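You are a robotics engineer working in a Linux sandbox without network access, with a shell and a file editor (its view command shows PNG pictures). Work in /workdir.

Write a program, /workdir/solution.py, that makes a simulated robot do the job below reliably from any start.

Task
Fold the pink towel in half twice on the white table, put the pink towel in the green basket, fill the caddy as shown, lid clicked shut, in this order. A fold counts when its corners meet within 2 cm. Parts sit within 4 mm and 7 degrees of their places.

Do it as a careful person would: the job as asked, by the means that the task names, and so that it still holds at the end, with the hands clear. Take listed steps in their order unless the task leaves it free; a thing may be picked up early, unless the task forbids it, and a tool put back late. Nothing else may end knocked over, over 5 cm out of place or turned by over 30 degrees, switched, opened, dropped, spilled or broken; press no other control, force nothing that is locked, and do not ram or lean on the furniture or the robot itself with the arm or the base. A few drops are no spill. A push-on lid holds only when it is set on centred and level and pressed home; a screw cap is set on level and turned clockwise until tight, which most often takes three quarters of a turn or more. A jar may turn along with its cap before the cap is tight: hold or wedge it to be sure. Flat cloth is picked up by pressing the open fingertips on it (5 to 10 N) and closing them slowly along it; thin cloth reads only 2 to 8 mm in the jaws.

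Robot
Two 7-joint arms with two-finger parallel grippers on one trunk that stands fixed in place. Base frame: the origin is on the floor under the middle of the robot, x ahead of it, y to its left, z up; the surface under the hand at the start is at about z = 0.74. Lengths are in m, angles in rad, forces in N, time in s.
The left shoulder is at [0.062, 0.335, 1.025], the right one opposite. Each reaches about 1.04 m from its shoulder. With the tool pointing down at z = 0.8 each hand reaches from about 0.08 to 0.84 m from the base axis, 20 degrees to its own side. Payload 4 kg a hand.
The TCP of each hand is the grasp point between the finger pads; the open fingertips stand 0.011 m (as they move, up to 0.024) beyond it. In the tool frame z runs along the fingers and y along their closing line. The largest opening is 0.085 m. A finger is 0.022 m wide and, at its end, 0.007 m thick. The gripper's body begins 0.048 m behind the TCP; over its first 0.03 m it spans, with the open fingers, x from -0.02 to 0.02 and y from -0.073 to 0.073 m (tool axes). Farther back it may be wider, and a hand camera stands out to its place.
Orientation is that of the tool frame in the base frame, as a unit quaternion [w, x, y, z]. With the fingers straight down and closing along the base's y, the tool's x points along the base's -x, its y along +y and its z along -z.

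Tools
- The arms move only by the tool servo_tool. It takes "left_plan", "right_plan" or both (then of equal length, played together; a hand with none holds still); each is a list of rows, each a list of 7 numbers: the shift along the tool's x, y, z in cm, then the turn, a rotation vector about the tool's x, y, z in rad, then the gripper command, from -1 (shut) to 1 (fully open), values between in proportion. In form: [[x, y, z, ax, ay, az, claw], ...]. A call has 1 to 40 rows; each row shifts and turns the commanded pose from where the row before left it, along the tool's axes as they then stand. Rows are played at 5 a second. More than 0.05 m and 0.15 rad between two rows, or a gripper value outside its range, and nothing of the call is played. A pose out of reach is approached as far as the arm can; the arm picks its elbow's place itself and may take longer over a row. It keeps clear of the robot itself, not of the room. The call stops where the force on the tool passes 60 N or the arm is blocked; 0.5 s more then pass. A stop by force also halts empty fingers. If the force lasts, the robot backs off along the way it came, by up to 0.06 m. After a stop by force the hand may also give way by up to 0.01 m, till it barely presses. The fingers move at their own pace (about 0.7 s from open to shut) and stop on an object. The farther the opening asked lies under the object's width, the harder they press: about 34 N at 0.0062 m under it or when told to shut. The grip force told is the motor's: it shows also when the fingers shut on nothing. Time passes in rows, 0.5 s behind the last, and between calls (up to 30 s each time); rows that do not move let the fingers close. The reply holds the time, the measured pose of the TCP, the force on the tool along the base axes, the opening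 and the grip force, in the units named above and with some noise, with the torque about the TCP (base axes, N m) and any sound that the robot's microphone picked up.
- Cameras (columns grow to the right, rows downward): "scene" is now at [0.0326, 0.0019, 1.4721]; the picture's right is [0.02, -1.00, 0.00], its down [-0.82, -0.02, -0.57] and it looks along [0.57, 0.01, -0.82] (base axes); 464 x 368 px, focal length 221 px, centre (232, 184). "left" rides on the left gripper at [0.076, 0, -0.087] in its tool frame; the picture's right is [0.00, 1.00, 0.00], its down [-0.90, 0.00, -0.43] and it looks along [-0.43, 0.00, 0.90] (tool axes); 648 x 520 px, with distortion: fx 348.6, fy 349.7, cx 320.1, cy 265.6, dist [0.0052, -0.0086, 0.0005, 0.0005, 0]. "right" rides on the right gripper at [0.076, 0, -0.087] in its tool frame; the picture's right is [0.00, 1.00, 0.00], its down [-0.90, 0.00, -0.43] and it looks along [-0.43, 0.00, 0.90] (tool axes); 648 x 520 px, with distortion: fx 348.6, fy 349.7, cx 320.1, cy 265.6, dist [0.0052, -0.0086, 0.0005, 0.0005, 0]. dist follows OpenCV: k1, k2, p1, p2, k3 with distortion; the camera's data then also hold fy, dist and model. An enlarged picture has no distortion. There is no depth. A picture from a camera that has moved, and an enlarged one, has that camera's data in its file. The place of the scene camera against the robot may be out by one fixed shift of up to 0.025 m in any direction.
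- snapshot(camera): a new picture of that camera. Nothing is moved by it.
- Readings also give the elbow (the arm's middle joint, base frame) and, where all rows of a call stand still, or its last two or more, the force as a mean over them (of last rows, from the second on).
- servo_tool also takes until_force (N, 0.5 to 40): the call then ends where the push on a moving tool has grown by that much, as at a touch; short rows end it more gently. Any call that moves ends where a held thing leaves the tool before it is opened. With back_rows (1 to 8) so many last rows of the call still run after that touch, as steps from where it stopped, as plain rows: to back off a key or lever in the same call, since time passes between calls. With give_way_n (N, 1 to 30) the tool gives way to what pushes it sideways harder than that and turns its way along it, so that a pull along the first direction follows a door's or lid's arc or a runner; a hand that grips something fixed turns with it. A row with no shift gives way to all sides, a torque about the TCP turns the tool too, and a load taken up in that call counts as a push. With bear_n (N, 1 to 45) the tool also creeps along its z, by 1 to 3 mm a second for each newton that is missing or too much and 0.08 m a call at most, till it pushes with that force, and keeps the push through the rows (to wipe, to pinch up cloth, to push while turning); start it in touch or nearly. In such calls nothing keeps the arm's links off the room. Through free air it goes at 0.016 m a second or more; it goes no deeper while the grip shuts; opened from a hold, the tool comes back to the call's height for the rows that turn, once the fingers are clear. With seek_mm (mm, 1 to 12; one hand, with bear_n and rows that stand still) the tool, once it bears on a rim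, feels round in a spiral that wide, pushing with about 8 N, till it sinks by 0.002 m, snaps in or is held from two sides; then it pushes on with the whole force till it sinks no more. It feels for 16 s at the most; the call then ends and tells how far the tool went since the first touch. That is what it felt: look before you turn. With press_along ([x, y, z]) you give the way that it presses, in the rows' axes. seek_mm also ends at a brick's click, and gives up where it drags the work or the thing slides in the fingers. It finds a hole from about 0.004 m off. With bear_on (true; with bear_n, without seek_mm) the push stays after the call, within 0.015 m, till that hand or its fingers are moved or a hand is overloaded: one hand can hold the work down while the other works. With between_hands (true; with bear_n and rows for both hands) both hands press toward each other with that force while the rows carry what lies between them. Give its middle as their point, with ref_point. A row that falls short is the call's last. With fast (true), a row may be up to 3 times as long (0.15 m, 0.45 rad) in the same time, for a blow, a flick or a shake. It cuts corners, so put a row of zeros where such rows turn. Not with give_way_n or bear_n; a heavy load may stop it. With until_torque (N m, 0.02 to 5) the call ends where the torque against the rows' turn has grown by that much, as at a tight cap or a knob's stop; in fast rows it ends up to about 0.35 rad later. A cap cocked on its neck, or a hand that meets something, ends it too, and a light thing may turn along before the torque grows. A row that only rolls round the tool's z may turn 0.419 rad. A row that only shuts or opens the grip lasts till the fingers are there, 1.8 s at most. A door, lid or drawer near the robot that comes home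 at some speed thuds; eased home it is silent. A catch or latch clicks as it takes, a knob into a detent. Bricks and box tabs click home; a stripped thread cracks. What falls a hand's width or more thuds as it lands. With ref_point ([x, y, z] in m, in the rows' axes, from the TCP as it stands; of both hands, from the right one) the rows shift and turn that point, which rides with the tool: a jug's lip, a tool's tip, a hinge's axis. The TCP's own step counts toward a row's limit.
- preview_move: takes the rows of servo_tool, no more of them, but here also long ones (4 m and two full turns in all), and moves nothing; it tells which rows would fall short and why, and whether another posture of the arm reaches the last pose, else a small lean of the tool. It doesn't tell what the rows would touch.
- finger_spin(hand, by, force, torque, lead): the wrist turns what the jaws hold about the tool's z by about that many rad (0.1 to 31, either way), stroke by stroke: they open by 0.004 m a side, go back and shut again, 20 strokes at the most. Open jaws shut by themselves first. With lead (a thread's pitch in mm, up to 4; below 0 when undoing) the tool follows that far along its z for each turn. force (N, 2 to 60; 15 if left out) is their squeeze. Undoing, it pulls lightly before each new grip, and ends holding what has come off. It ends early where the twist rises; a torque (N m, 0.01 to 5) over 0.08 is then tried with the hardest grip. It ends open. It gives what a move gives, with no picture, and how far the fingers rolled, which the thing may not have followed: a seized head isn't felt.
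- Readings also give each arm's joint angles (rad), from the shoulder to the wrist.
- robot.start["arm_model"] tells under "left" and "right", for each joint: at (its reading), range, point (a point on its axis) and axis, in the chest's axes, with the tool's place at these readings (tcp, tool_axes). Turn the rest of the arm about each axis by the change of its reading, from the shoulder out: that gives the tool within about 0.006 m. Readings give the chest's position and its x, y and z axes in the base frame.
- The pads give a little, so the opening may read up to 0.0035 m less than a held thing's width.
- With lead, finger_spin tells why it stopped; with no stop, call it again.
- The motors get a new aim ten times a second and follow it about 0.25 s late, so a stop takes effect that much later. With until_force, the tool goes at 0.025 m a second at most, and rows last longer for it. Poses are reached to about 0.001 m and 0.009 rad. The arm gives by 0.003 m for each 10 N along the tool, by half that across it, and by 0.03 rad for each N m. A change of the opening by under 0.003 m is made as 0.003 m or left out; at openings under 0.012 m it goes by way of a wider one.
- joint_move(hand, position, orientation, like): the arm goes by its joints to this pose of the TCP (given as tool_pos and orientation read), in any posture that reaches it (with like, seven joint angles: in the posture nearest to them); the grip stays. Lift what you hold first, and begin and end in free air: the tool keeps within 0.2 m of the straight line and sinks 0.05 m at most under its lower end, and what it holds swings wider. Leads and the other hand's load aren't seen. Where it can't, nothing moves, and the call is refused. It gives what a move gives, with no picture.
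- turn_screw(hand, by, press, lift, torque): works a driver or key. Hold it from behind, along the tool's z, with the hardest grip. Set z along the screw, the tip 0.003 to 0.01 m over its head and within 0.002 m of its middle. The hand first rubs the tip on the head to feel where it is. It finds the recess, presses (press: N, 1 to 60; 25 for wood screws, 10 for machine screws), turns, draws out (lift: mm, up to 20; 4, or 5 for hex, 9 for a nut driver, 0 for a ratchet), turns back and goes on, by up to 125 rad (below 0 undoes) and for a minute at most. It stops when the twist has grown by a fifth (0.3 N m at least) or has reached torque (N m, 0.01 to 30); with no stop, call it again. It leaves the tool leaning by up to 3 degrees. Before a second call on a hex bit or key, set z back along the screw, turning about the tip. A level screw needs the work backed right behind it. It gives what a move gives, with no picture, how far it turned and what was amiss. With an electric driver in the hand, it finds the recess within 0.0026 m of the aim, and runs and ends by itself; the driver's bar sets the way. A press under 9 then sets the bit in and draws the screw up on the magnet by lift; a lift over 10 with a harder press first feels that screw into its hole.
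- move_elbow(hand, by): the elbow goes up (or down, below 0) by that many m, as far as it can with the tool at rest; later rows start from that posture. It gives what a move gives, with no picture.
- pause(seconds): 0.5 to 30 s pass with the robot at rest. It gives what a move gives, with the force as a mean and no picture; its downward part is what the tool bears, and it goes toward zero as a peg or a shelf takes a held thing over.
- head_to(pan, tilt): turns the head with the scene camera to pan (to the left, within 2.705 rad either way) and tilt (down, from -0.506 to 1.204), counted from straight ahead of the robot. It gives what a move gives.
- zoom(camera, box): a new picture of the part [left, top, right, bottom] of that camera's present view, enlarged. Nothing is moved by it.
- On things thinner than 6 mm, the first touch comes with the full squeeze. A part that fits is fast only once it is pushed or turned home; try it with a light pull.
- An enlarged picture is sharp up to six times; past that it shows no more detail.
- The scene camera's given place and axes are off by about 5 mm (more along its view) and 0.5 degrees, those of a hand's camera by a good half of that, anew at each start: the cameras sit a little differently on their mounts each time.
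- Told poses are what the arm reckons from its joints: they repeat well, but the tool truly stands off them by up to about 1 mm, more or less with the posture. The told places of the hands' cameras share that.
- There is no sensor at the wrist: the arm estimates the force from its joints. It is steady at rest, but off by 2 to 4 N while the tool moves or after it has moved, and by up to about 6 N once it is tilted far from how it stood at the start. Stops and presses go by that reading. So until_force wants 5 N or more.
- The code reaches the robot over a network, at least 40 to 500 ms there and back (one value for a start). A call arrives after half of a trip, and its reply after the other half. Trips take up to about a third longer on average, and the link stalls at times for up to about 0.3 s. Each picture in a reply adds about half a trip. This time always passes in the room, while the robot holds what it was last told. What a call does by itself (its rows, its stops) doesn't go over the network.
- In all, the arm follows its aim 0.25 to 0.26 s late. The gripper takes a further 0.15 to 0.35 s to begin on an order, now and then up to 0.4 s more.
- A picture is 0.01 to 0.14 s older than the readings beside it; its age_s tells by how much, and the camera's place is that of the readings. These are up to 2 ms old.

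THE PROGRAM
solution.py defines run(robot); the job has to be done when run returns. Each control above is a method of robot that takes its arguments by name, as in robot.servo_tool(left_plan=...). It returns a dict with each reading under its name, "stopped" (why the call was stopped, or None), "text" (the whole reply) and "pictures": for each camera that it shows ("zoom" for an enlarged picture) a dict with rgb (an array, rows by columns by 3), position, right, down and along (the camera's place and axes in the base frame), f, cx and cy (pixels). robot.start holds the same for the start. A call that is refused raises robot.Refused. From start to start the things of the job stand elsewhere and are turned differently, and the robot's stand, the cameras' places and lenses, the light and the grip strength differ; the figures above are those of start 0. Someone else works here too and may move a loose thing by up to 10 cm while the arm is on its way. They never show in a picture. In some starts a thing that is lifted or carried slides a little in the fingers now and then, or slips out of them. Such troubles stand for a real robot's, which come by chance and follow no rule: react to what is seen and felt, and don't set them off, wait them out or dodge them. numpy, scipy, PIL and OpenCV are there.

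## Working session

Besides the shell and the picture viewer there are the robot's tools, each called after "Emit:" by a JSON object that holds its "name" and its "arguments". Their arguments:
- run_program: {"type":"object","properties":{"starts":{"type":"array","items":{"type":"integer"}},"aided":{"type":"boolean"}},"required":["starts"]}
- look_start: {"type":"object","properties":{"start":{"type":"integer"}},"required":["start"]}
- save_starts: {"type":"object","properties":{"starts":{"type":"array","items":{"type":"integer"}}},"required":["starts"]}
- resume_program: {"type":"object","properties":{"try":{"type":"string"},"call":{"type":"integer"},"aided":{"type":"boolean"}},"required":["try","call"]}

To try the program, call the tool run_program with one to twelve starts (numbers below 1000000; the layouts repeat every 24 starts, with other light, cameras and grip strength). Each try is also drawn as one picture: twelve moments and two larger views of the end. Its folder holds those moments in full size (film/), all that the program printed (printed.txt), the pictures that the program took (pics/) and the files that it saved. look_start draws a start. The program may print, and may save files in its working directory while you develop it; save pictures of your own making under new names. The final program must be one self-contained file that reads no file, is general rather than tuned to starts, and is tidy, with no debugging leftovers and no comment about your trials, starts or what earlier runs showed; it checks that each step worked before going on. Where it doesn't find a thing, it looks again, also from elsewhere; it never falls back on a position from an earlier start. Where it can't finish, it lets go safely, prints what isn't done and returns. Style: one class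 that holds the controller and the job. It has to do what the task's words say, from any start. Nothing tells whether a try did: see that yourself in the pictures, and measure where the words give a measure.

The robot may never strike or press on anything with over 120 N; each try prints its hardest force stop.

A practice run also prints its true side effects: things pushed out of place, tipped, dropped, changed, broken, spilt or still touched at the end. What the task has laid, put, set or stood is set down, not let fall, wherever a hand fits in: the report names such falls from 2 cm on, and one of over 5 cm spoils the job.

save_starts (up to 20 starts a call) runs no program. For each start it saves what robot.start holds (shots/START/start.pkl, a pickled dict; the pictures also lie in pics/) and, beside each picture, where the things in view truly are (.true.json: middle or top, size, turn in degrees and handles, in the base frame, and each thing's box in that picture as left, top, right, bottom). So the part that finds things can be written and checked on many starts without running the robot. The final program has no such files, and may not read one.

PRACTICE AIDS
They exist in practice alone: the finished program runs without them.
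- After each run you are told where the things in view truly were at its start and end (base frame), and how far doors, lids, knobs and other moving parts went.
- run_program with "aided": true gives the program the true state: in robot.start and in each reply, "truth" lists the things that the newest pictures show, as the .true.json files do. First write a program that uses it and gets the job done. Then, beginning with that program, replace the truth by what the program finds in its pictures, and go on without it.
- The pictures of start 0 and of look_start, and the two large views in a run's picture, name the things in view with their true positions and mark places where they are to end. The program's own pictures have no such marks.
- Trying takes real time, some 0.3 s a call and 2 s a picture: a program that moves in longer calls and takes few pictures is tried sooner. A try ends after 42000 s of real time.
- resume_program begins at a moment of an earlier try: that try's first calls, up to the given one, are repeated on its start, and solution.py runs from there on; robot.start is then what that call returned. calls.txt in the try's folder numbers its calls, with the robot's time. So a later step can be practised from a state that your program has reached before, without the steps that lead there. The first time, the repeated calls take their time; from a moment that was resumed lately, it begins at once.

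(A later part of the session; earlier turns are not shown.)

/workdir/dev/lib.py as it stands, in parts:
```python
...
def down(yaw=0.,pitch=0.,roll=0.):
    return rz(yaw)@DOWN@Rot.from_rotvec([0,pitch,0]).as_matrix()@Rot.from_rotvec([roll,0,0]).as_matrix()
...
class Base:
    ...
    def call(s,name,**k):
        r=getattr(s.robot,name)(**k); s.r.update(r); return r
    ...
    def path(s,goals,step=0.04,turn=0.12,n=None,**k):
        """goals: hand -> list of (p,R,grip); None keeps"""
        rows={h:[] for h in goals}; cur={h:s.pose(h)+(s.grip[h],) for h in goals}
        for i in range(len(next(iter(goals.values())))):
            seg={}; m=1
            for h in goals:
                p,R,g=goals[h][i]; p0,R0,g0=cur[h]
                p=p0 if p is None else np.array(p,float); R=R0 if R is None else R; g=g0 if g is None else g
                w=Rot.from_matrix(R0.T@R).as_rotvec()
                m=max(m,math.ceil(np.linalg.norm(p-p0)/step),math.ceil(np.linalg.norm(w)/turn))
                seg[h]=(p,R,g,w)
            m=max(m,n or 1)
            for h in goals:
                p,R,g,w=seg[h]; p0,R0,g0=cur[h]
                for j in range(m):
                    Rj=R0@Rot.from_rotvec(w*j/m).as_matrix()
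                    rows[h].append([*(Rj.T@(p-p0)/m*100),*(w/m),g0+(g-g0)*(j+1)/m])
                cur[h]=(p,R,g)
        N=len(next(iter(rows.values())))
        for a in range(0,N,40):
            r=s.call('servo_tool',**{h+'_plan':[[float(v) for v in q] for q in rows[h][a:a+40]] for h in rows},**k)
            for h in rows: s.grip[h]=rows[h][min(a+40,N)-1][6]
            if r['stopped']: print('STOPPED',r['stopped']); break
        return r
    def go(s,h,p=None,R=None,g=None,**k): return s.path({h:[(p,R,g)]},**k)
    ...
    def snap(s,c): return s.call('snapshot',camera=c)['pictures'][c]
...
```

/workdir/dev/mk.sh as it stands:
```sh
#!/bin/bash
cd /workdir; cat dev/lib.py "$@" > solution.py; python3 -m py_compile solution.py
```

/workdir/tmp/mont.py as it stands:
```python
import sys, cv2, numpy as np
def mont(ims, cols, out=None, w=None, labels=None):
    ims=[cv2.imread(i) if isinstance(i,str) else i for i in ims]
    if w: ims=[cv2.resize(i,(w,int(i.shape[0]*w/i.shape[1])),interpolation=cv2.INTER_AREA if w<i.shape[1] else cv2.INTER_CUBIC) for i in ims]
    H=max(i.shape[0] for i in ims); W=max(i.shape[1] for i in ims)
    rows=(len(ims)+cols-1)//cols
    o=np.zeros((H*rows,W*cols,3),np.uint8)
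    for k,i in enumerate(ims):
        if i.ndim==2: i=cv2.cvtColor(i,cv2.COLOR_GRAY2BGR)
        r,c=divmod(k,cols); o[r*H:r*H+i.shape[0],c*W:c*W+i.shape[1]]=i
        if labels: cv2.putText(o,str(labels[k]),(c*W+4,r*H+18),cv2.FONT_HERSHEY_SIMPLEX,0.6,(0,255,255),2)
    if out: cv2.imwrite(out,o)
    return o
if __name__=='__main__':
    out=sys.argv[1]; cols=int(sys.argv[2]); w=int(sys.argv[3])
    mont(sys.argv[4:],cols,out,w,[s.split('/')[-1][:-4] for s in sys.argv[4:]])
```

Emit:
{"name": "run_program", "arguments": {"starts": [0,13,19,21], "aided": true}}

```text
start 0: the program ran to its end; ended at 35 s after 26 calls; force stops 0; side effects: none; picture: runs/005_start0/film.png
truly, at the start (base frame, m): pink towel middle [0.487, -0.048, 0.757], its own corners [[0.515, -0.036, 0.743], [0.418, 0.044, 0.744], [0.443, -0.177, 0.743], [0.621, -0.115, 0.744]], 42% lying open; white table top [0.73, -0.31, 0.74], turned -90.0 degrees; green basket top [0.473, 0.22, 0.744], turned -94.0 degrees; wash caddy middle [0.661, -0.01, 0.758], turned -83.0 degrees; blue soap dish middle [0.439, -0.246, 0.754], turned -102.0 degrees; yellow soap middle [0.416, -0.356, 0.757], turned -102.0 degrees; red tooth mug middle [0.657, -0.263, 0.788], turned 134.0 degrees; toothpaste tube middle [0.496, -0.453, 0.802], turned -17.0 degrees; wooden comb middle [0.559, -0.389, 0.819], turned -102.0 degrees; orange toothbrush middle [0.61, -0.415, 0.833], turned -102.0 degrees; soap dish lid middle [0.532, -0.256, 0.755], turned -96.0 degrees; grey toiletries tray middle [0.521, -0.319, 0.762], turned -102.0 degrees; green basket middle [0.473, 0.22, 0.76], turned -94.0 degrees; wash caddy leaflet middle [0.867, -0.018, 0.873], turned -95.0 degrees
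truly, at the end (base frame, m): pink towel middle [0.487, -0.048, 0.757], its own corners [[0.515, -0.036, 0.743], [0.418, 0.044, 0.744], [0.443, -0.177, 0.743], [0.621, -0.115, 0.744]], 42% lying open; white table top [0.73, -0.31, 0.74], turned -90.0 degrees; green basket top [0.473, 0.22, 0.744], turned -94.0 degrees; wash caddy middle [0.661, -0.01, 0.758], turned -83.0 degrees; blue soap dish middle [0.439, -0.246, 0.754], turned -102.0 degrees; yellow soap middle [0.416, -0.356, 0.757], turned -102.0 degrees; red tooth mug middle [0.657, -0.263, 0.788], turned 134.0 degrees; toothpaste tube middle [0.496, -0.453, 0.802], turned -17.0 degrees; wooden comb middle [0.559, -0.389, 0.819], turned -102.0 degrees; orange toothbrush middle [0.61, -0.415, 0.833], turned -102.0 degrees; soap dish lid middle [0.532, -0.256, 0.755], turned -96.0 degrees; grey toiletries tray middle [0.521, -0.319, 0.762], turned -102.0 degrees; yellow t-shirt middle [0.693, -0.92, 0.772], its own corners (two of the hem, then the upper outer ends) [[0.614, -0.925, 0.741], [0.686, -0.917, 0.741], [0.743, -1.019, 0.741], [0.639, -0.844, 0.741]], the middle of its top edge [0.777, -0.943, 0.745], 20% lying open; green basket middle [0.473, 0.22, 0.76], turned -94.0 degrees
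clock 1798407371.4179728
STOPPED stopped in row 11 (left hand): the arm was blocked; the commanded pose is now the measured one
low right t 14.6 real 38 [0.5869, -0.2166, 0.9618] [-0.2, 0.045, 0.979, 0.005] F [0.9, -0.6, 0.4] open 0.0852 0.0 {}
shut right t 16.8 real 44 [0.5869, -0.2167, 0.9623] [-0.2, 0.045, 0.979, 0.006] F [0.9, -0.5, 0.4] open 0.0 18.4 {}
up right t 19.2 real 49 [0.5881, -0.2131, 0.9616] [-0.196, 0.041, 0.98, 0.005] F [0.6, -0.1, 0.5] open 0.0 18.9 {}
[0.62, -0.09, 0.48]
STOPPED stopped in row 7 (right hand): the force on the tool changed by as much as was asked; the commanded pose now lies on the row's line, as far along as the tool got
down right t 28.7 real 72 [0.5001, -0.6189, 0.7655] [-0.183, 0.1, 0.978, 0.006] F [0.0, 0.4, 1.4] open 0.0 18.7 {}
clock 1798407456.4199178

start 13: the program ran to its end; ended at 44 s after 26 calls; force stops 0; side effects: none; picture: runs/005_start13/film.png
truly, at the start (base frame, m): pink towel middle [0.516, 0.106, 0.757], its own corners [[0.563, 0.118, 0.743], [0.461, 0.211, 0.747], [0.444, -0.026, 0.743], [0.638, 0.015, 0.744]], 43% lying open; white table top [0.78, -0.21, 0.74], turned -90.0 degrees; green basket top [0.516, 0.428, 0.744], turned -83.0 degrees; wash caddy middle [0.703, 0.089, 0.758], turned 96.0 degrees; blue soap dish middle [0.489, -0.194, 0.754], turned -87.0 degrees; yellow soap middle [0.494, -0.306, 0.757], turned -87.0 degrees; red tooth mug middle [0.687, -0.166, 0.788], turned -19.0 degrees; toothpaste tube middle [0.637, -0.078, 0.802], turned -3.0 degrees; wooden comb middle [0.643, -0.301, 0.819], turned -87.0 degrees; orange toothbrush middle [0.697, -0.314, 0.833], turned -87.0 degrees; soap dish lid middle [0.579, -0.189, 0.755], turned -87.0 degrees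; green basket middle [0.516, 0.428, 0.76], turned -83.0 degrees; grey toiletries tray middle [0.586, -0.244, 0.762], turned -87.0 degrees
truly, at the end (base frame, m): pink towel middle [0.516, 0.106, 0.757], its own corners [[0.563, 0.118, 0.743], [0.461, 0.211, 0.747], [0.444, -0.026, 0.743], [0.638, 0.015, 0.744]], 43% lying open; white table top [0.78, -0.21, 0.74], turned -90.0 degrees; green basket top [0.516, 0.428, 0.744], turned -83.0 degrees; wash caddy middle [0.703, 0.089, 0.758], turned 96.0 degrees; blue soap dish middle [0.489, -0.194, 0.754], turned -87.0 degrees; yellow soap middle [0.494, -0.306, 0.757], turned -87.0 degrees; red tooth mug middle [0.687, -0.166, 0.788], turned -19.0 degrees; toothpaste tube middle [0.637, -0.078, 0.802], turned -3.0 degrees; wooden comb middle [0.643, -0.301, 0.819], turned -87.0 degrees; orange toothbrush middle [0.697, -0.314, 0.833], turned -87.0 degrees; soap dish lid middle [0.579, -0.189, 0.755], turned -87.0 degrees; green basket middle [0.516, 0.428, 0.76], turned -83.0 degrees; grey toiletries tray middle [0.586, -0.244, 0.762], turned -87.0 degrees; yellow t-shirt middle [0.743, -0.82, 0.772], its own corners (two of the hem, then the upper outer ends) [[0.664, -0.825, 0.741], [0.736, -0.817, 0.741], [0.793, -0.919, 0.741], [0.689, -0.744, 0.741]], the middle of its top edge [0.827, -0.843, 0.745], 20% lying open
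clock 1798407371.1340208
low right t 16.4 real 42 [0.6683, 0.0096, 0.906] [-0.074, 0.479, 0.875, 0.023] F [1.4, -2.5, 0.7] open 0.0852 0.0 {}
shut right t 19.6 real 50 [0.6683, 0.0098, 0.9056] [-0.075, 0.478, 0.875, 0.023] F [1.2, -1.3, 0.6] open 0.0 21.2 {}
up right t 22.5 real 56 [0.6689, 0.0109, 0.9069] [-0.074, 0.478, 0.875, 0.025] F [0.4, -1.8, 0.0] open 0.0 21.5 {}
[0.42, -1.85, -0.03]
STOPPED stopped in row 6 (right hand): the force on the tool changed by as much as was asked; the commanded pose now lies on the row's line, as far along as the tool got
down right t 34.3 real 82 [0.5003, -0.5434, 0.7636] [-0.001, 0.708, 0.707, 0.0] F [-0.2, -0.2, 1.9] open 0.0 21.5 {}
clock 1798407473.4033709

start 19: the program ran to its end; ended at 35 s after 27 calls; force stops 0; side effects: none; picture: runs/005_start19/film.png
truly, at the start (base frame, m): pink towel middle [0.47, 0.057, 0.757], its own corners [[0.499, 0.067, 0.743], [0.405, 0.148, 0.744], [0.394, -0.081, 0.743], [0.578, -0.05, 0.752]], 44% lying open; white table top [0.73, -0.26, 0.74], turned -90.0 degrees; green basket top [0.451, 0.39, 0.744], turned -89.0 degrees; wash caddy middle [0.629, 0.034, 0.758], turned -96.0 degrees; blue soap dish middle [0.436, -0.233, 0.754], turned -103.0 degrees; yellow soap middle [0.412, -0.343, 0.757], turned -103.0 degrees; red tooth mug middle [0.645, -0.253, 0.788], turned -41.0 degrees; toothpaste tube middle [0.491, -0.387, 0.806], turned -52.0 degrees; wooden comb middle [0.556, -0.377, 0.819], turned -103.0 degrees; orange toothbrush middle [0.606, -0.403, 0.833], turned -103.0 degrees; soap dish lid middle [0.533, -0.273, 0.755], turned 32.0 degrees; grey toiletries tray middle [0.517, -0.307, 0.762], turned -103.0 degrees; green basket middle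 [0.451, 0.39, 0.76], turned -89.0 degrees
truly, at the end (base frame, m): pink towel middle [0.47, 0.057, 0.757], its own corners [[0.499, 0.067, 0.743], [0.405, 0.148, 0.744], [0.394, -0.081, 0.743], [0.578, -0.05, 0.752]], 44% lying open; white table top [0.73, -0.26, 0.74], turned -90.0 degrees; green basket top [0.451, 0.39, 0.744], turned -89.0 degrees; wash caddy middle [0.629, 0.034, 0.758], turned -96.0 degrees; blue soap dish middle [0.436, -0.233, 0.754], turned -103.0 degrees; yellow soap middle [0.412, -0.343, 0.757], turned -103.0 degrees; red tooth mug middle [0.645, -0.253, 0.788], turned -41.0 degrees; toothpaste tube middle [0.491, -0.387, 0.806], turned -52.0 degrees; wooden comb middle [0.531, -0.455, 0.763], turned 77.0 degrees; orange toothbrush middle [0.606, -0.403, 0.833], turned -103.0 degrees; soap dish lid middle [0.533, -0.273, 0.755], turned 32.0 degrees; grey toiletries tray middle [0.517, -0.307, 0.762], turned -103.0 degrees; green basket middle [0.451, 0.39, 0.76], turned -89.0 degrees; yellow t-shirt middle [0.693, -0.871, 0.772], its own corners (two of the hem, then the upper outer ends) [[0.614, -0.875, 0.741], [0.686, -0.867, 0.741], [0.742, -0.969, 0.741], [0.638, -0.794, 0.741]], the middle of its top edge [0.777, -0.894, 0.745], 20% lying open
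clock 1798407371.187747
low right t 16.4 real 41 [0.6139, -0.0361, 0.8721] [-0.111, -0.362, 0.926, -0.001] F [1.2, 0.7, -1.0] open 0.0852 0.2 {}
shut right t 18.7 real 47 [0.6139, -0.0361, 0.8723] [-0.111, -0.362, 0.926, -0.002] F [1.1, 0.6, -0.9] open 0.0 34.7 {}
up right t 21.0 real 52 [0.6135, -0.033, 0.8755] [-0.107, -0.36, 0.927, -0.002] F [0.3, 2.1, -0.8] open 0.0 34.7 {}
[0.48, 2.0, -0.88]
down right t 29.3 real 74 [0.5418, -0.2994, 0.9041] [-0.065, -0.466, 0.882, -0.004] F [-0.3, 1.1, 0.1] open 0.0 34.2 {}
clock 1798407461.8071046

start 21: the program ran to its end; ended at 47 s after 26 calls; force stops 0; side effects: none; picture: runs/005_start21/film.png
truly, at the start (base frame, m): pink towel middle [0.563, -0.029, 0.757], its own corners [[0.592, -0.018, 0.743], [0.5, 0.065, 0.744], [0.497, -0.156, 0.743], [0.674, -0.138, 0.745]], 43% lying open; white table top [0.78, -0.31, 0.74], turned -90.0 degrees; green basket top [0.527, 0.315, 0.744], turned -82.0 degrees; wash caddy middle [0.687, 0.014, 0.758], turned 101.0 degrees; blue soap dish middle [0.465, -0.299, 0.754], turned -89.0 degrees; yellow soap middle [0.466, -0.412, 0.757], turned -89.0 degrees; red tooth mug middle [0.679, -0.319, 0.788], turned 158.0 degrees; toothpaste tube middle [0.52, -0.183, 0.802], turned 123.0 degrees; wooden comb middle [0.614, -0.412, 0.819], turned -89.0 degrees; orange toothbrush middle [0.668, -0.427, 0.833], turned -89.0 degrees; soap dish lid middle [0.578, -0.326, 0.755], turned 76.0 degrees; green basket middle [0.527, 0.315, 0.76], turned -82.0 degrees; grey toiletries tray middle [0.56, -0.353, 0.762], turned -89.0 degrees
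truly, at the end (base frame, m): pink towel middle [0.562, -0.029, 0.757], its own corners [[0.592, -0.018, 0.743], [0.5, 0.065, 0.744], [0.497, -0.156, 0.743], [0.673, -0.14, 0.745]], 43% lying open; white table top [0.78, -0.31, 0.74], turned -90.0 degrees; green basket top [0.527, 0.315, 0.744], turned -82.0 degrees; wash caddy middle [0.5, -0.652, 0.758], turned 90.0 degrees; blue soap dish middle [0.465, -0.299, 0.754], turned -89.0 degrees; yellow soap middle [0.466, -0.412, 0.757], turned -89.0 degrees; red tooth mug middle [0.679, -0.319, 0.788], turned 158.0 degrees; toothpaste tube middle [0.52, -0.183, 0.802], turned 123.0 degrees; wooden comb middle [0.614, -0.412, 0.819], turned -89.0 degrees; orange toothbrush middle [0.668, -0.427, 0.833], turned -89.0 degrees; soap dish lid middle [0.578, -0.326, 0.755], turned 76.0 degrees; green basket middle [0.527, 0.315, 0.76], turned -82.0 degrees; grey toiletries tray middle [0.56, -0.353, 0.762], turned -89.0 degrees; yellow t-shirt middle [0.743, -0.92, 0.772], its own corners (two of the hem, then the upper outer ends) [[0.664, -0.925, 0.741], [0.736, -0.917, 0.741], [0.793, -1.019, 0.741], [0.689, -0.844, 0.741]], the middle of its top edge [0.827, -0.943, 0.745], 20% lying open
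clock 1798407371.1863484
STOPPED stopped in row 9 (left hand): the arm was blocked (upper arm on something outside); the commanded pose is now the measured one
low right t 19.8 real 51 [0.6873, 0.0141, 0.7675] [-0.003, 0.636, 0.772, 0.0] F [-0.1, 0.1, 0.9] open 0.0853 0.0 {}
shut right t 22.4 real 67 [0.6876, 0.0145, 0.769] [-0.004, 0.635, 0.772, -0.001] F [-3.0, -0.9, 3.2] open 0.0779 32.7 {}
up right t 26.1 real 82 [0.6852, 0.0127, 0.9003] [0.001, 0.635, 0.772, 0.002] F [-0.6, 0.1, -3.0] open 0.0779 32.3 {}
[-0.47, 0.12, -2.9]
STOPPED stopped in row 7 (right hand): the force on the tool changed by as much as was asked; the commanded pose now lies on the row's line, as far along as the tool got
down right t 38.0 real 117 [0.4999, -0.6524, 0.7688] [-0.001, 0.706, 0.708, 0.001] F [-1.4, 1.3, -1.6] open 0.0779 32.9 {}
clock 1798407508.1680534
```

```bash
cd /workdir; for D in $(ls -d runs/* | tail -4); do echo $D; cut -c1-300 $D/printed.txt; done; ls $D
```

```text
runs/005_start0
clock 1798407371.4179728
STOPPED stopped in row 11 (left hand): the arm was blocked; the commanded pose is now the measured one
low right t 14.6 real 38 [0.5869, -0.2166, 0.9618] [-0.2, 0.045, 0.979, 0.005] F [0.9, -0.6, 0.4] open 0.0852 0.0 {}
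shut right t 16.8 real 44 [0.5869, -0.2167, 0.9623] [-0.2, 0.045, 0.979, 0.006] F [0.9, -0.5, 0.4] open 0.0 18.4 {}
up right t 19.2 real 49 [0.5881, -0.2131, 0.9616] [-0.196, 0.041, 0.98, 0.005] F [0.6, -0.1, 0.5] open 0.0 18.9 {}
[0.62, -0.09, 0.48]
STOPPED stopped in row 7 (right hand): the force on the tool changed by as much as was asked; the commanded pose now lies on the row's line, as far along as the tool got
down right t 28.7 real 72 [0.5001, -0.6189, 0.7655] [-0.183, 0.1, 0.978, 0.006] F [0.0, 0.4, 1.4] open 0.0 18.7 {}
clock 1798407456.4199178
runs/005_start13
clock 1798407371.1340208
low right t 16.4 real 42 [0.6683, 0.0096, 0.906] [-0.074, 0.479, 0.875, 0.023] F [1.4, -2.5, 0.7] open 0.0852 0.0 {}
shut right t 19.6 real 50 [0.6683, 0.0098, 0.9056] [-0.075, 0.478, 0.875, 0.023] F [1.2, -1.3, 0.6] open 0.0 21.2 {}
up right t 22.5 real 56 [0.6689, 0.0109, 0.9069] [-0.074, 0.478, 0.875, 0.025] F [0.4, -1.8, 0.0] open 0.0 21.5 {}
[0.42, -1.85, -0.03]
STOPPED stopped in row 6 (right hand): the force on the tool changed by as much as was asked; the commanded pose now lies on the row's line, as far along as the tool got
down right t 34.3 real 82 [0.5003, -0.5434, 0.7636] [-0.001, 0.708, 0.707, 0.0] F [-0.2, -0.2, 1.9] open 0.0 21.5 {}
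clock 1798407473.4033709
runs/005_start19
clock 1798407371.187747
low right t 16.4 real 41 [0.6139, -0.0361, 0.8721] [-0.111, -0.362, 0.926, -0.001] F [1.2, 0.7, -1.0] open 0.0852 0.2 {}
shut right t 18.7 real 47 [0.6139, -0.0361, 0.8723] [-0.111, -0.362, 0.926, -0.002] F [1.1, 0.6, -0.9] open 0.0 34.7 {}
up right t 21.0 real 52 [0.6135, -0.033, 0.8755] [-0.107, -0.36, 0.927, -0.002] F [0.3, 2.1, -0.8] open 0.0 34.7 {}
[0.48, 2.0, -0.88]
down right t 29.3 real 74 [0.5418, -0.2994, 0.9041] [-0.065, -0.466, 0.882, -0.004] F [-0.3, 1.1, 0.1] open 0.0 34.2 {}
clock 1798407461.8071046
runs/005_start21
clock 1798407371.1863484
STOPPED stopped in row 9 (left hand): the arm was blocked (upper arm on something outside); the commanded pose is now the measured one
low right t 19.8 real 51 [0.6873, 0.0141, 0.7675] [-0.003, 0.636, 0.772, 0.0] F [-0.1, 0.1, 0.9] open 0.0853 0.0 {}
shut right t 22.4 real 67 [0.6876, 0.0145, 0.769] [-0.004, 0.635, 0.772, -0.001] F [-3.0, -0.9, 3.2] open 0.0779 32.7 {}
up right t 26.1 real 82 [0.6852, 0.0127, 0.9003] [0.001, 0.635, 0.772, 0.002] F [-0.6, 0.1, -3.0] open 0.0779 32.3 {}
[-0.47, 0.12, -2.9]
STOPPED stopped in row 7 (right hand): the force on the tool changed by as much as was asked; the commanded pose now lies on the row's line, as far along as the tool got
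down right t 38.0 real 117 [0.4999, -0.6524, 0.7688] [-0.001, 0.706, 0.708, 0.001] F [-1.4, 1.3, -1.6] open 0.0779 32.9 {}
clock 1798407508.1680534
calls.txt
film
film.png
log.pkl
pics
printed.txt
solution.py
```

```bash
cd /workdir
P=runs/005_start21/pics; ls $P | grep png | tr '\n' ' '; python3 tmp/mont.py tmp/a.png 3 648 $(ls $P/*.png | tail -n +4 | head -9)
```

```text
000_left.png 000_right.png 000_scene.png 004_right.png 005_zoom.png 006_zoom.png 008_right.png 011_right.png 013_right.png 016_right.png 021_right.png 032_right.png 033_scene.png 
```

View /workdir/tmp/a.png

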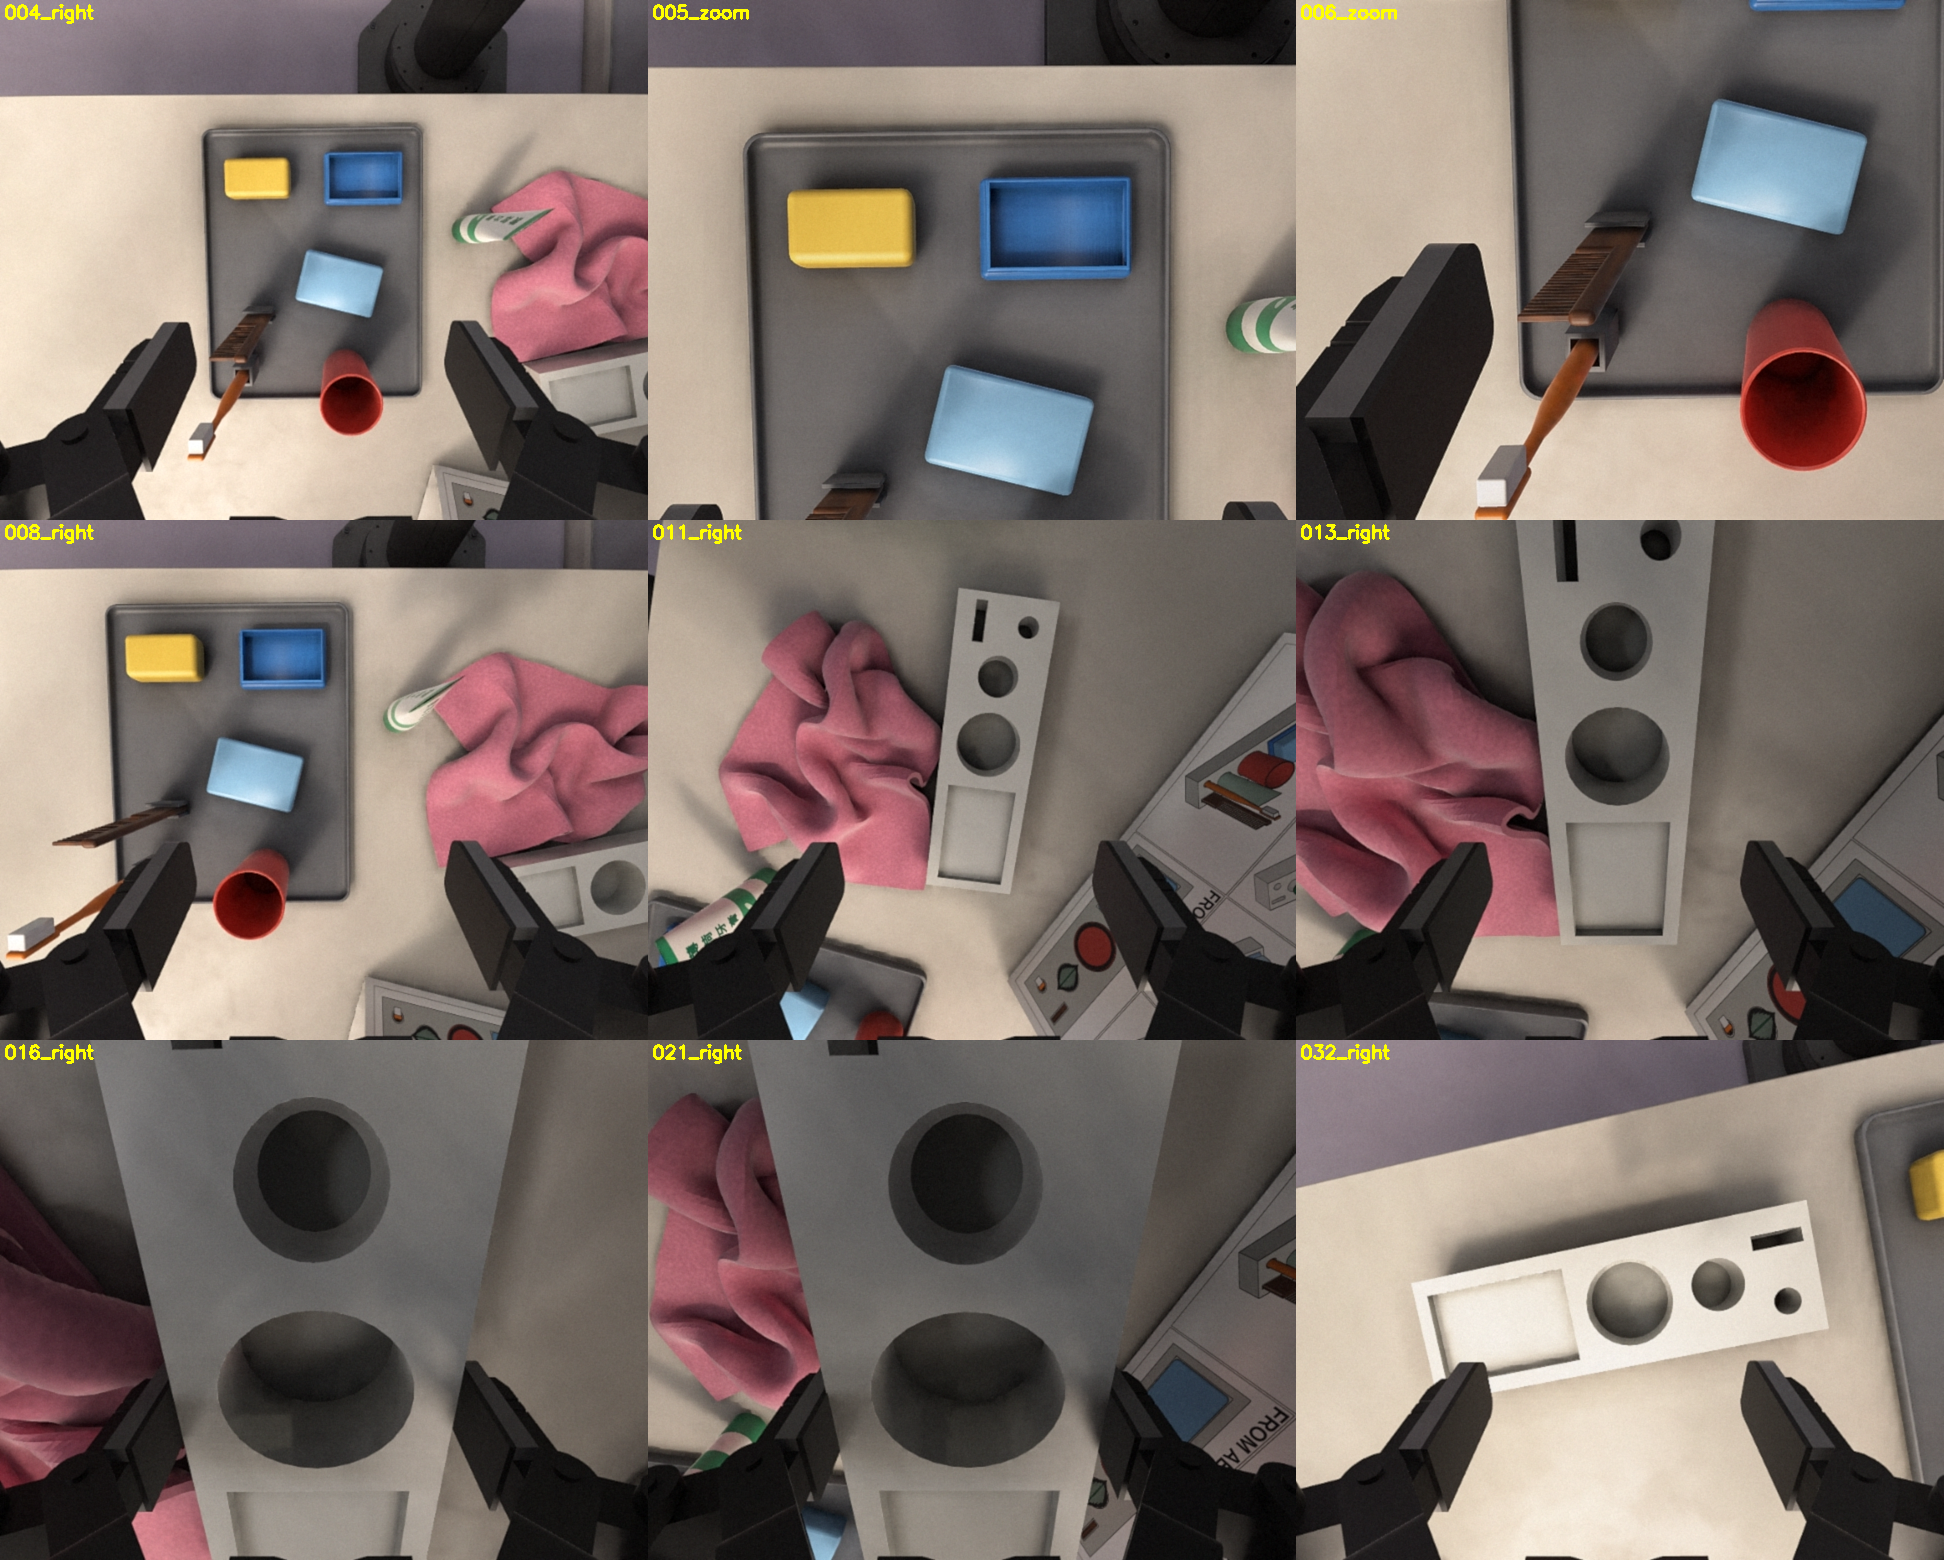

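```bash
cd /workdir; cat > dev/e3.py <<'E'
def run(robot):
    import pickle
    s=Base(robot); log=[]
    def rec(tag,h):
        r=s.r; log.append((tag,h,{k:v for k,v in r.items() if k not in('pictures','truth','arm_model')}))
        extra=[l for l in r['text'].split('\n') if not l.startswith(('left_','right_','chest','head','time'))]
        open('out.txt','a').write('%s %s t=%.1f pos %s q %s elbow %s %s\n'%(tag,h,r['time'],r[h+'_tool_pos'],r[h+'_joint angles'],r[h+'_elbow'],extra))
    def quat(R):
        x,y,z,w=Rot.from_matrix(R).as_quat(); return [w,x,y,z]
    for h,sg,y in (('right',-1,-0.35),('left',1,0.2)):
        rec('start',h)
        s.go(h,[0.45,y,1.08]); rec('mid',h)
        d=1 if s.r[h+'_joint angles'][6]*sg>0 else -1
        q7=s.r[h+'_joint angles'][6]
        s.go(h,None,down(0.2)); q7b=s.r[h+'_joint angles'][6]; rec('probe',h)
        d=1 if abs(q7b)<abs(q7) else -1
        s.path({h:[(None,down(d*1.5),None),(None,down(d*3.1416),None)]},turn=0.4); rec('turned',h)
    s.go('left',[0.3,0.3,1.1]); rec('park','left')
    for p,yaw,pit in (([0.45,0.0,1.05],3.14,0),([0.65,0.1,1.05],3.14,0),([0.45,-0.35,1.05],3.14,0),([0.45,-0.35,1.05],3.14,0.44),([0.45,-0.35,1.05],1.57,0),([0.45,-0.35,1.05],3.14,0),([0.45,-0.35,1.05],4.7,0),([0.45,-0.65,1.05],3.14,0),([0.45,-0.65,0.85],3.14,0),([0.45,-0.65,1.05],3.14,0),([0.7,-0.45,1.08],3.14,0),([0.7,-0.45,1.15],3.14,0),([0.35,-0.45,1.1],3.14,0)):
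        s.go('right',p,down(yaw,pit)); rec('%s %s %s'%(p,yaw,pit),'right')
    r=s.call('move_elbow',hand='right',by=-0.1); rec('elbow','right')
    s.go('right',[0.45,-0.35,1.05]); rec('after','right')
    r=s.call('joint_move',hand='right',position=[0.45,-0.35,1.05],orientation=quat(down(3.14)),like=[0,0.3,0,1.5,0,1.3,0]); rec('jm','right')
    s.go('right',[0.45,-0.35,1.05]); rec('still','right')
    s.go('right',[0.45,-0.35,1.0]); rec('after','right')
    s.go('right',[0.45,-0.15,1.05]); rec('after','right')
    s.go('right',[0.45,-0.35,1.05]); rec('after','right')
    r=s.call('preview_move',right_plan=[[0,0,0,0,0,3.3,1]]); open('out.txt','a').write(str({k:v for k,v in r.items() if k!='truth'})+'\n')
    r=s.call('preview_move',right_plan=[[50,0,0,0,0,0,1]]); open('out.txt','a').write(str({k:v for k,v in r.items() if k!='truth'})+'\n')
    for p,yaw,pit in (([0.45,0.2,1.05],3.14,0),([0.45,0.0,1.05],3.14,0),([0.45,0.3,1.0],3.14,0),([0.45,0.35,0.9],3.14,0),([0.45,0.2,1.05],3.14,0.44)):
        s.go('left',p,down(yaw,pit)); rec('%s %s %s'%(p,yaw,pit),'left')
    s.snap('scene'); s.snap('left')
    pickle.dump(log,open('log.pkl','wb'))
E
sed -i 's/math.ceil(np.linalg.norm(w)\/turn))/math.ceil(np.linalg.norm(w)\/turn-1e-6))/' dev/lib.py
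dev/mk.sh dev/e3.py
```

```text
(no output)
```

Emit:
{"name": "run_program", "arguments": {"starts": [21]}}

```text
start 21: the program ran to its end; ended at 84 s after 36 calls; force stops 0; side effects: none; picture: runs/006_start21/film.png
truly, at the start (base frame, m): pink towel middle [0.563, -0.029, 0.757], its own corners [[0.592, -0.018, 0.743], [0.5, 0.065, 0.744], [0.497, -0.156, 0.743], [0.674, -0.138, 0.745]], 43% lying open; white table top [0.78, -0.31, 0.74], turned -90.0 degrees; green basket top [0.527, 0.315, 0.744], turned -82.0 degrees; wash caddy middle [0.687, 0.014, 0.758], turned 101.0 degrees; blue soap dish middle [0.465, -0.299, 0.754], turned -89.0 degrees; yellow soap middle [0.466, -0.412, 0.757], turned -89.0 degrees; red tooth mug middle [0.679, -0.319, 0.788], turned 158.0 degrees; toothpaste tube middle [0.52, -0.183, 0.802], turned 123.0 degrees; wooden comb middle [0.614, -0.412, 0.819], turned -89.0 degrees; orange toothbrush middle [0.668, -0.427, 0.833], turned -89.0 degrees; soap dish lid middle [0.578, -0.326, 0.755], turned 76.0 degrees; green basket middle [0.527, 0.315, 0.76], turned -82.0 degrees; grey toiletries tray middle [0.56, -0.353, 0.762], turned -89.0 degrees
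truly, at the end (base frame, m): pink towel middle [0.563, -0.029, 0.757], its own corners [[0.592, -0.018, 0.743], [0.5, 0.065, 0.744], [0.497, -0.156, 0.743], [0.674, -0.138, 0.745]], 43% lying open; white table top [0.78, -0.31, 0.74], turned -90.0 degrees; green basket top [0.527, 0.315, 0.744], turned -82.0 degrees; wash caddy middle [0.687, 0.014, 0.758], turned 101.0 degrees; blue soap dish middle [0.465, -0.299, 0.754], turned -89.0 degrees; yellow soap middle [0.466, -0.412, 0.757], turned -89.0 degrees; red tooth mug middle [0.679, -0.319, 0.788], turned 158.0 degrees; toothpaste tube middle [0.52, -0.183, 0.802], turned 123.0 degrees; wooden comb middle [0.614, -0.412, 0.819], turned -89.0 degrees; orange toothbrush middle [0.668, -0.427, 0.833], turned -89.0 degrees; soap dish lid middle [0.578, -0.326, 0.755], turned 76.0 degrees; grey toiletries tray middle [0.56, -0.353, 0.762], turned -89.0 degrees; green basket middle [0.527, 0.315, 0.76], turned -82.0 degrees
```

```bash
cd /workdir; D=$(ls -d runs/* | tail -1); cut -c1-520 $D/out.txt | sed 's/joints allow a turn about the tool.s z of//; s/, / /g'
```

```text
start right t=0.0 pos [0.4501 -0.305 1.0415] q [-0.822 0.66 -1.545 1.607 0.661 1.525 2.391] elbow [0.224 -0.523 1.3609] []
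mid right t=1.1 pos [0.4498 -0.3501 1.0803] q [-0.939 0.648 -1.604 1.51 0.649 1.637 2.52] elbow [0.1969 -0.538 1.364] ["right : [6.109 -0.873]"]
probe right t=2.3 pos [0.45 -0.3501 1.0804] q [-0.93 0.688 -1.653 1.508 0.688 1.67 2.677] elbow [0.2071 -0.5469 1.3538] ["right : [6.283 -0.698]"]
turned right t=5.8 pos [0.4501 -0.3495 1.0798] q [0.569 0.223 0.787 1.553 -0.152 1.433 0.223] elbow [0.1459 -0.283 1.4341] ["right : [4.189 -2.967]"]
start left t=5.8 pos [0.5226 0.1497 1.0022] q [0.075 0.531 -0.494 1.356 0.251 1.318 2.566] elbow [0.2701 0.3199 1.3892] ["right : [4.189 -2.967]"]
mid left t=7.4 pos [0.4496 0.1999 1.08] q [-0.077 0.281 -0.538 1.459 0.145 1.438 2.679] elbow [0.1729 0.3451 1.4299] ["left : [1.222 -5.934]"]
probe left t=8.6 pos [0.4498 0.1992 1.0797] q [-0.049 0.279 -0.503 1.457 0.134 1.438 2.491] elbow [0.1731 0.3422 1.43] ["left : [1.396 -5.76]"]
turned left t=11.8 pos [0.45 0.1993 1.0798] q [1.222 0.497 1.452 1.503 -0.497 1.573 0.211] elbow [0.1409 0.14 1.391] ["left : [3.142 -3.665]"]
park left t=13.8 pos [0.2996 0.3002 1.101] q [1.941 0.401 2.363 1.859 -0.283 1.574 0.457] elbow [0.0142 0.1671 1.41] ["left : [2.967 -4.363]"]
[0.45 0.0 1.05] 3.14 0 right t=17.2 pos [0.4506 -0.0004 1.052] q [1.028 0.517 0.585 1.213 -0.279 1.484 -0.483] elbow [0.1751 -0.153 1.389] ["right : [2.967 -3.84]"]
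[0.65 0.1 1.05] 3.14 0 right t=20.1 pos [0.5805 0.0655 1.0494] q [0.681 1.04 0.492 0.131 -0.457 1.983 -0.613] elbow [0.3471 -0.1049 1.2351] ['right hand out of reach approached as far as the arm can: row 4 (row 4: the arm is stretched; short by 0.003 m and 0.0 rad)' "right : [2.443 -3.665]"]
[0.45 -0.35 1.05] 3.14 0 right t=23.9 pos [0.4494 -0.3495 1.0499] q [0.52 0.234 0.731 1.632 -0.162 1.342 0.236] elbow [0.152 -0.2862 1.433] ["right : [4.189 -2.967]"]
[0.45 -0.35 1.05] 3.14 0.44 right t=25.6 pos [0.4503 -0.3498 1.0498] q [0.634 -0.122 0.639 2.039 0.098 0.763 -0.038] elbow [0.0261 -0.3629 1.4431] ["right : [3.142 -4.189]"]
[0.45 -0.35 1.05] 1.57 0 right t=29.3 pos [0.4507 -0.3495 1.05] q [0.527 0.232 0.733 1.632 -0.157 1.335 -1.342] elbow [0.1511 -0.2851 1.4331] ["right : [2.618 -4.538]"]
[0.45 -0.35 1.05] 3.14 0 right t=32.9 pos [0.4498 -0.3501 1.0506] q [0.309 0.209 0.456 1.625 -0.096 1.332 0.161] elbow [0.148 -0.3079 1.4358] ["right : [4.189 -2.967]"]
[0.45 -0.35 1.05] 4.7 0 right t=36.3 pos [0.4495 -0.3503 1.0501] q [0.119 0.202 0.215 1.62 -0.044 1.325 1.658] elbow [0.1459 -0.3248 1.4371] ["right : [5.76 -1.396]"]
[0.45 -0.65 1.05] 3.14 0 right t=39.7 pos [0.4505 -0.6509 1.0489] q [-0.316 0.525 0.675 1.234 -0.328 1.492 0.951] elbow [0.262 -0.4031 1.3869] ["right : [4.538 -2.443]"]
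[0.45 -0.65 0.85] 3.14 0 right t=41.6 pos [0.4499 -0.6504 0.85] q [-0.33 0.717 0.588 1.597 -0.45 0.969 1.058] elbow [0.3219 -0.427 1.3401] ["right : [4.712 -3.142]"]
[0.45 -0.65 1.05] 3.14 0 right t=43.6 pos [0.4492 -0.6492 1.0502] q [-0.297 0.515 0.686 1.25 -0.319 1.478 0.946] elbow [0.2592 -0.3978 1.3889] ["right : [4.538 -2.443]"]
[0.7 -0.45 1.08] 3.14 0 right t=46.6 pos [0.6844 -0.4635 1.0777] q [-0.178 1.0 0.571 0.124 -0.536 2.035 0.251] elbow [0.4091 -0.3991 1.2489] ['right hand out of reach approached as far as the arm can: row 9 (row 9: joint 6 at its end (1 is at the shoulder); short by 0.021 m and 0.0 rad)' "right : [3.316 -2.793]"]
[0.7 -0.45 1.15] 3.14 0 right t=47.6 pos [0.6842 -0.4639 1.0789] q [-0.185 1.005 0.567 0.105 -0.539 2.046 0.244] elbow [0.41 -0.402 1.247] ['right hand out of reach approached as far as the arm can: row 1 (row 1: joint 6 at its end (1 is at the shoulder); short by 0.037 m and 0.0 rad)' "right : [3.316 -2.793]"]
[0.35 -0.45 1.1] 3.14 0 right t=51.5 pos [0.3509 -0.4493 1.1007] q [0.278 -0.016 0.67 1.696 0.005 1.457 0.393] elbow [0.0592 -0.337 1.446] ["right : [3.316 -2.618]"]
elbow right t=55.6 pos [0.3511 -0.4495 1.1008] q [1.606 -0.696 1.121 1.702 0.625 1.745 -0.469] elbow [0.0778 -0.595 1.3511] []
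after right t=58.0 pos [0.4487 -0.3512 1.0495] q [2.108 -0.677 1.484 1.648 0.674 1.564 -0.654] elbow [0.2019 -0.5462 1.3571] ["right : [2.967 -4.014]"]
jm right t=64.6 pos [0.4487 -0.3508 1.0502] q [-0.023 0.199 0.038 1.62 -0.005 1.318 0.063] elbow [0.1432 -0.3368 1.4371] []
still right t=66.4 pos [0.4509 -0.3494 1.0501] q [-0.019 0.204 0.038 1.614 -0.005 1.319 0.059] elbow [0.1449 -0.337 1.4368] ["right : [3.142 -3.142]"]
after right t=67.6 pos [0.4502 -0.3494 0.9996] q [-0.023 0.241 0.037 1.735 -0.007 1.161 0.059] elbow [0.1609 -0.338 1.433] ["right : [3.316 -4.189]"]
after right t=69.6 pos [0.4507 -0.1502 1.0506] q [0.36 0.3 -0.101 1.487 0.038 1.354 -0.464] elbow [0.177 -0.292 1.4271] ["right : [2.793 -4.538]"]
after right t=72.1 pos [0.4503 -0.3497 1.0484] q [-0.019 0.202 0.042 1.621 -0.005 1.312 0.061] elbow [0.1451 -0.337 1.437] ["right : [3.142 -3.142]"]
{'stopped': None 'text': 'every row is in reach' 'every row is in reach': '' 'pictures': {}}
{'stopped': None 'text': 'right hand would fall short: row 1 (row 1: joint 4 6 at its end (1 is at the shoulder); short by 0.235 m and 0.0 rad; no clear posture reaches the last pose from here)' 'right hand would fall short': 'row 1 (row 1: joint 4 6 at its end (1 is at the shoulder); short by 0.235 m and 0.0 rad; no clear posture reaches the last pose from here)' 'pictures': {}}
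[0.45 0.2 1.05] 3.14 0 left t=74.8 pos [0.4493 0.2003 1.0498] q [1.21 0.518 1.415 1.574 -0.506 1.499 0.23] elbow [0.1458 0.1339 1.387] ["left : [3.142 -3.84]"]
[0.45 0.0 1.05] 3.14 0 left t=76.8 pos [0.4502 -0.0008 1.05] q [1.323 0.73 1.318 1.227 -0.703 1.658 -0.164] elbow [0.14 0.0558 1.3339] ["left : [3.665 -3.142]"]
[0.45 0.3 1.0] 3.14 0 left t=79.2 pos [0.4498 0.3 0.9991] q [0.995 0.487 1.374 1.766 -0.508 1.309 0.501] elbow [0.1789 0.166 1.3941] ["left : [2.967 -4.189]"]
[0.45 0.35 0.9] 3.14 0 left t=80.7 pos [0.4493 0.3508 0.9004] q [0.763 0.62 1.222 1.941 -0.66 1.068 0.742] elbow [0.246 0.1648 1.3638] ["left : [4.189 -4.363]"]
[0.45 0.2 1.05] 3.14 0.44 left t=83.0 pos [0.4497 0.2005 1.051] q [1.859 0.471 1.95 1.981 -0.569 0.944 0.286] elbow [0.0182 0.138 1.3971] ["left : [3.491 -4.014]"]
```

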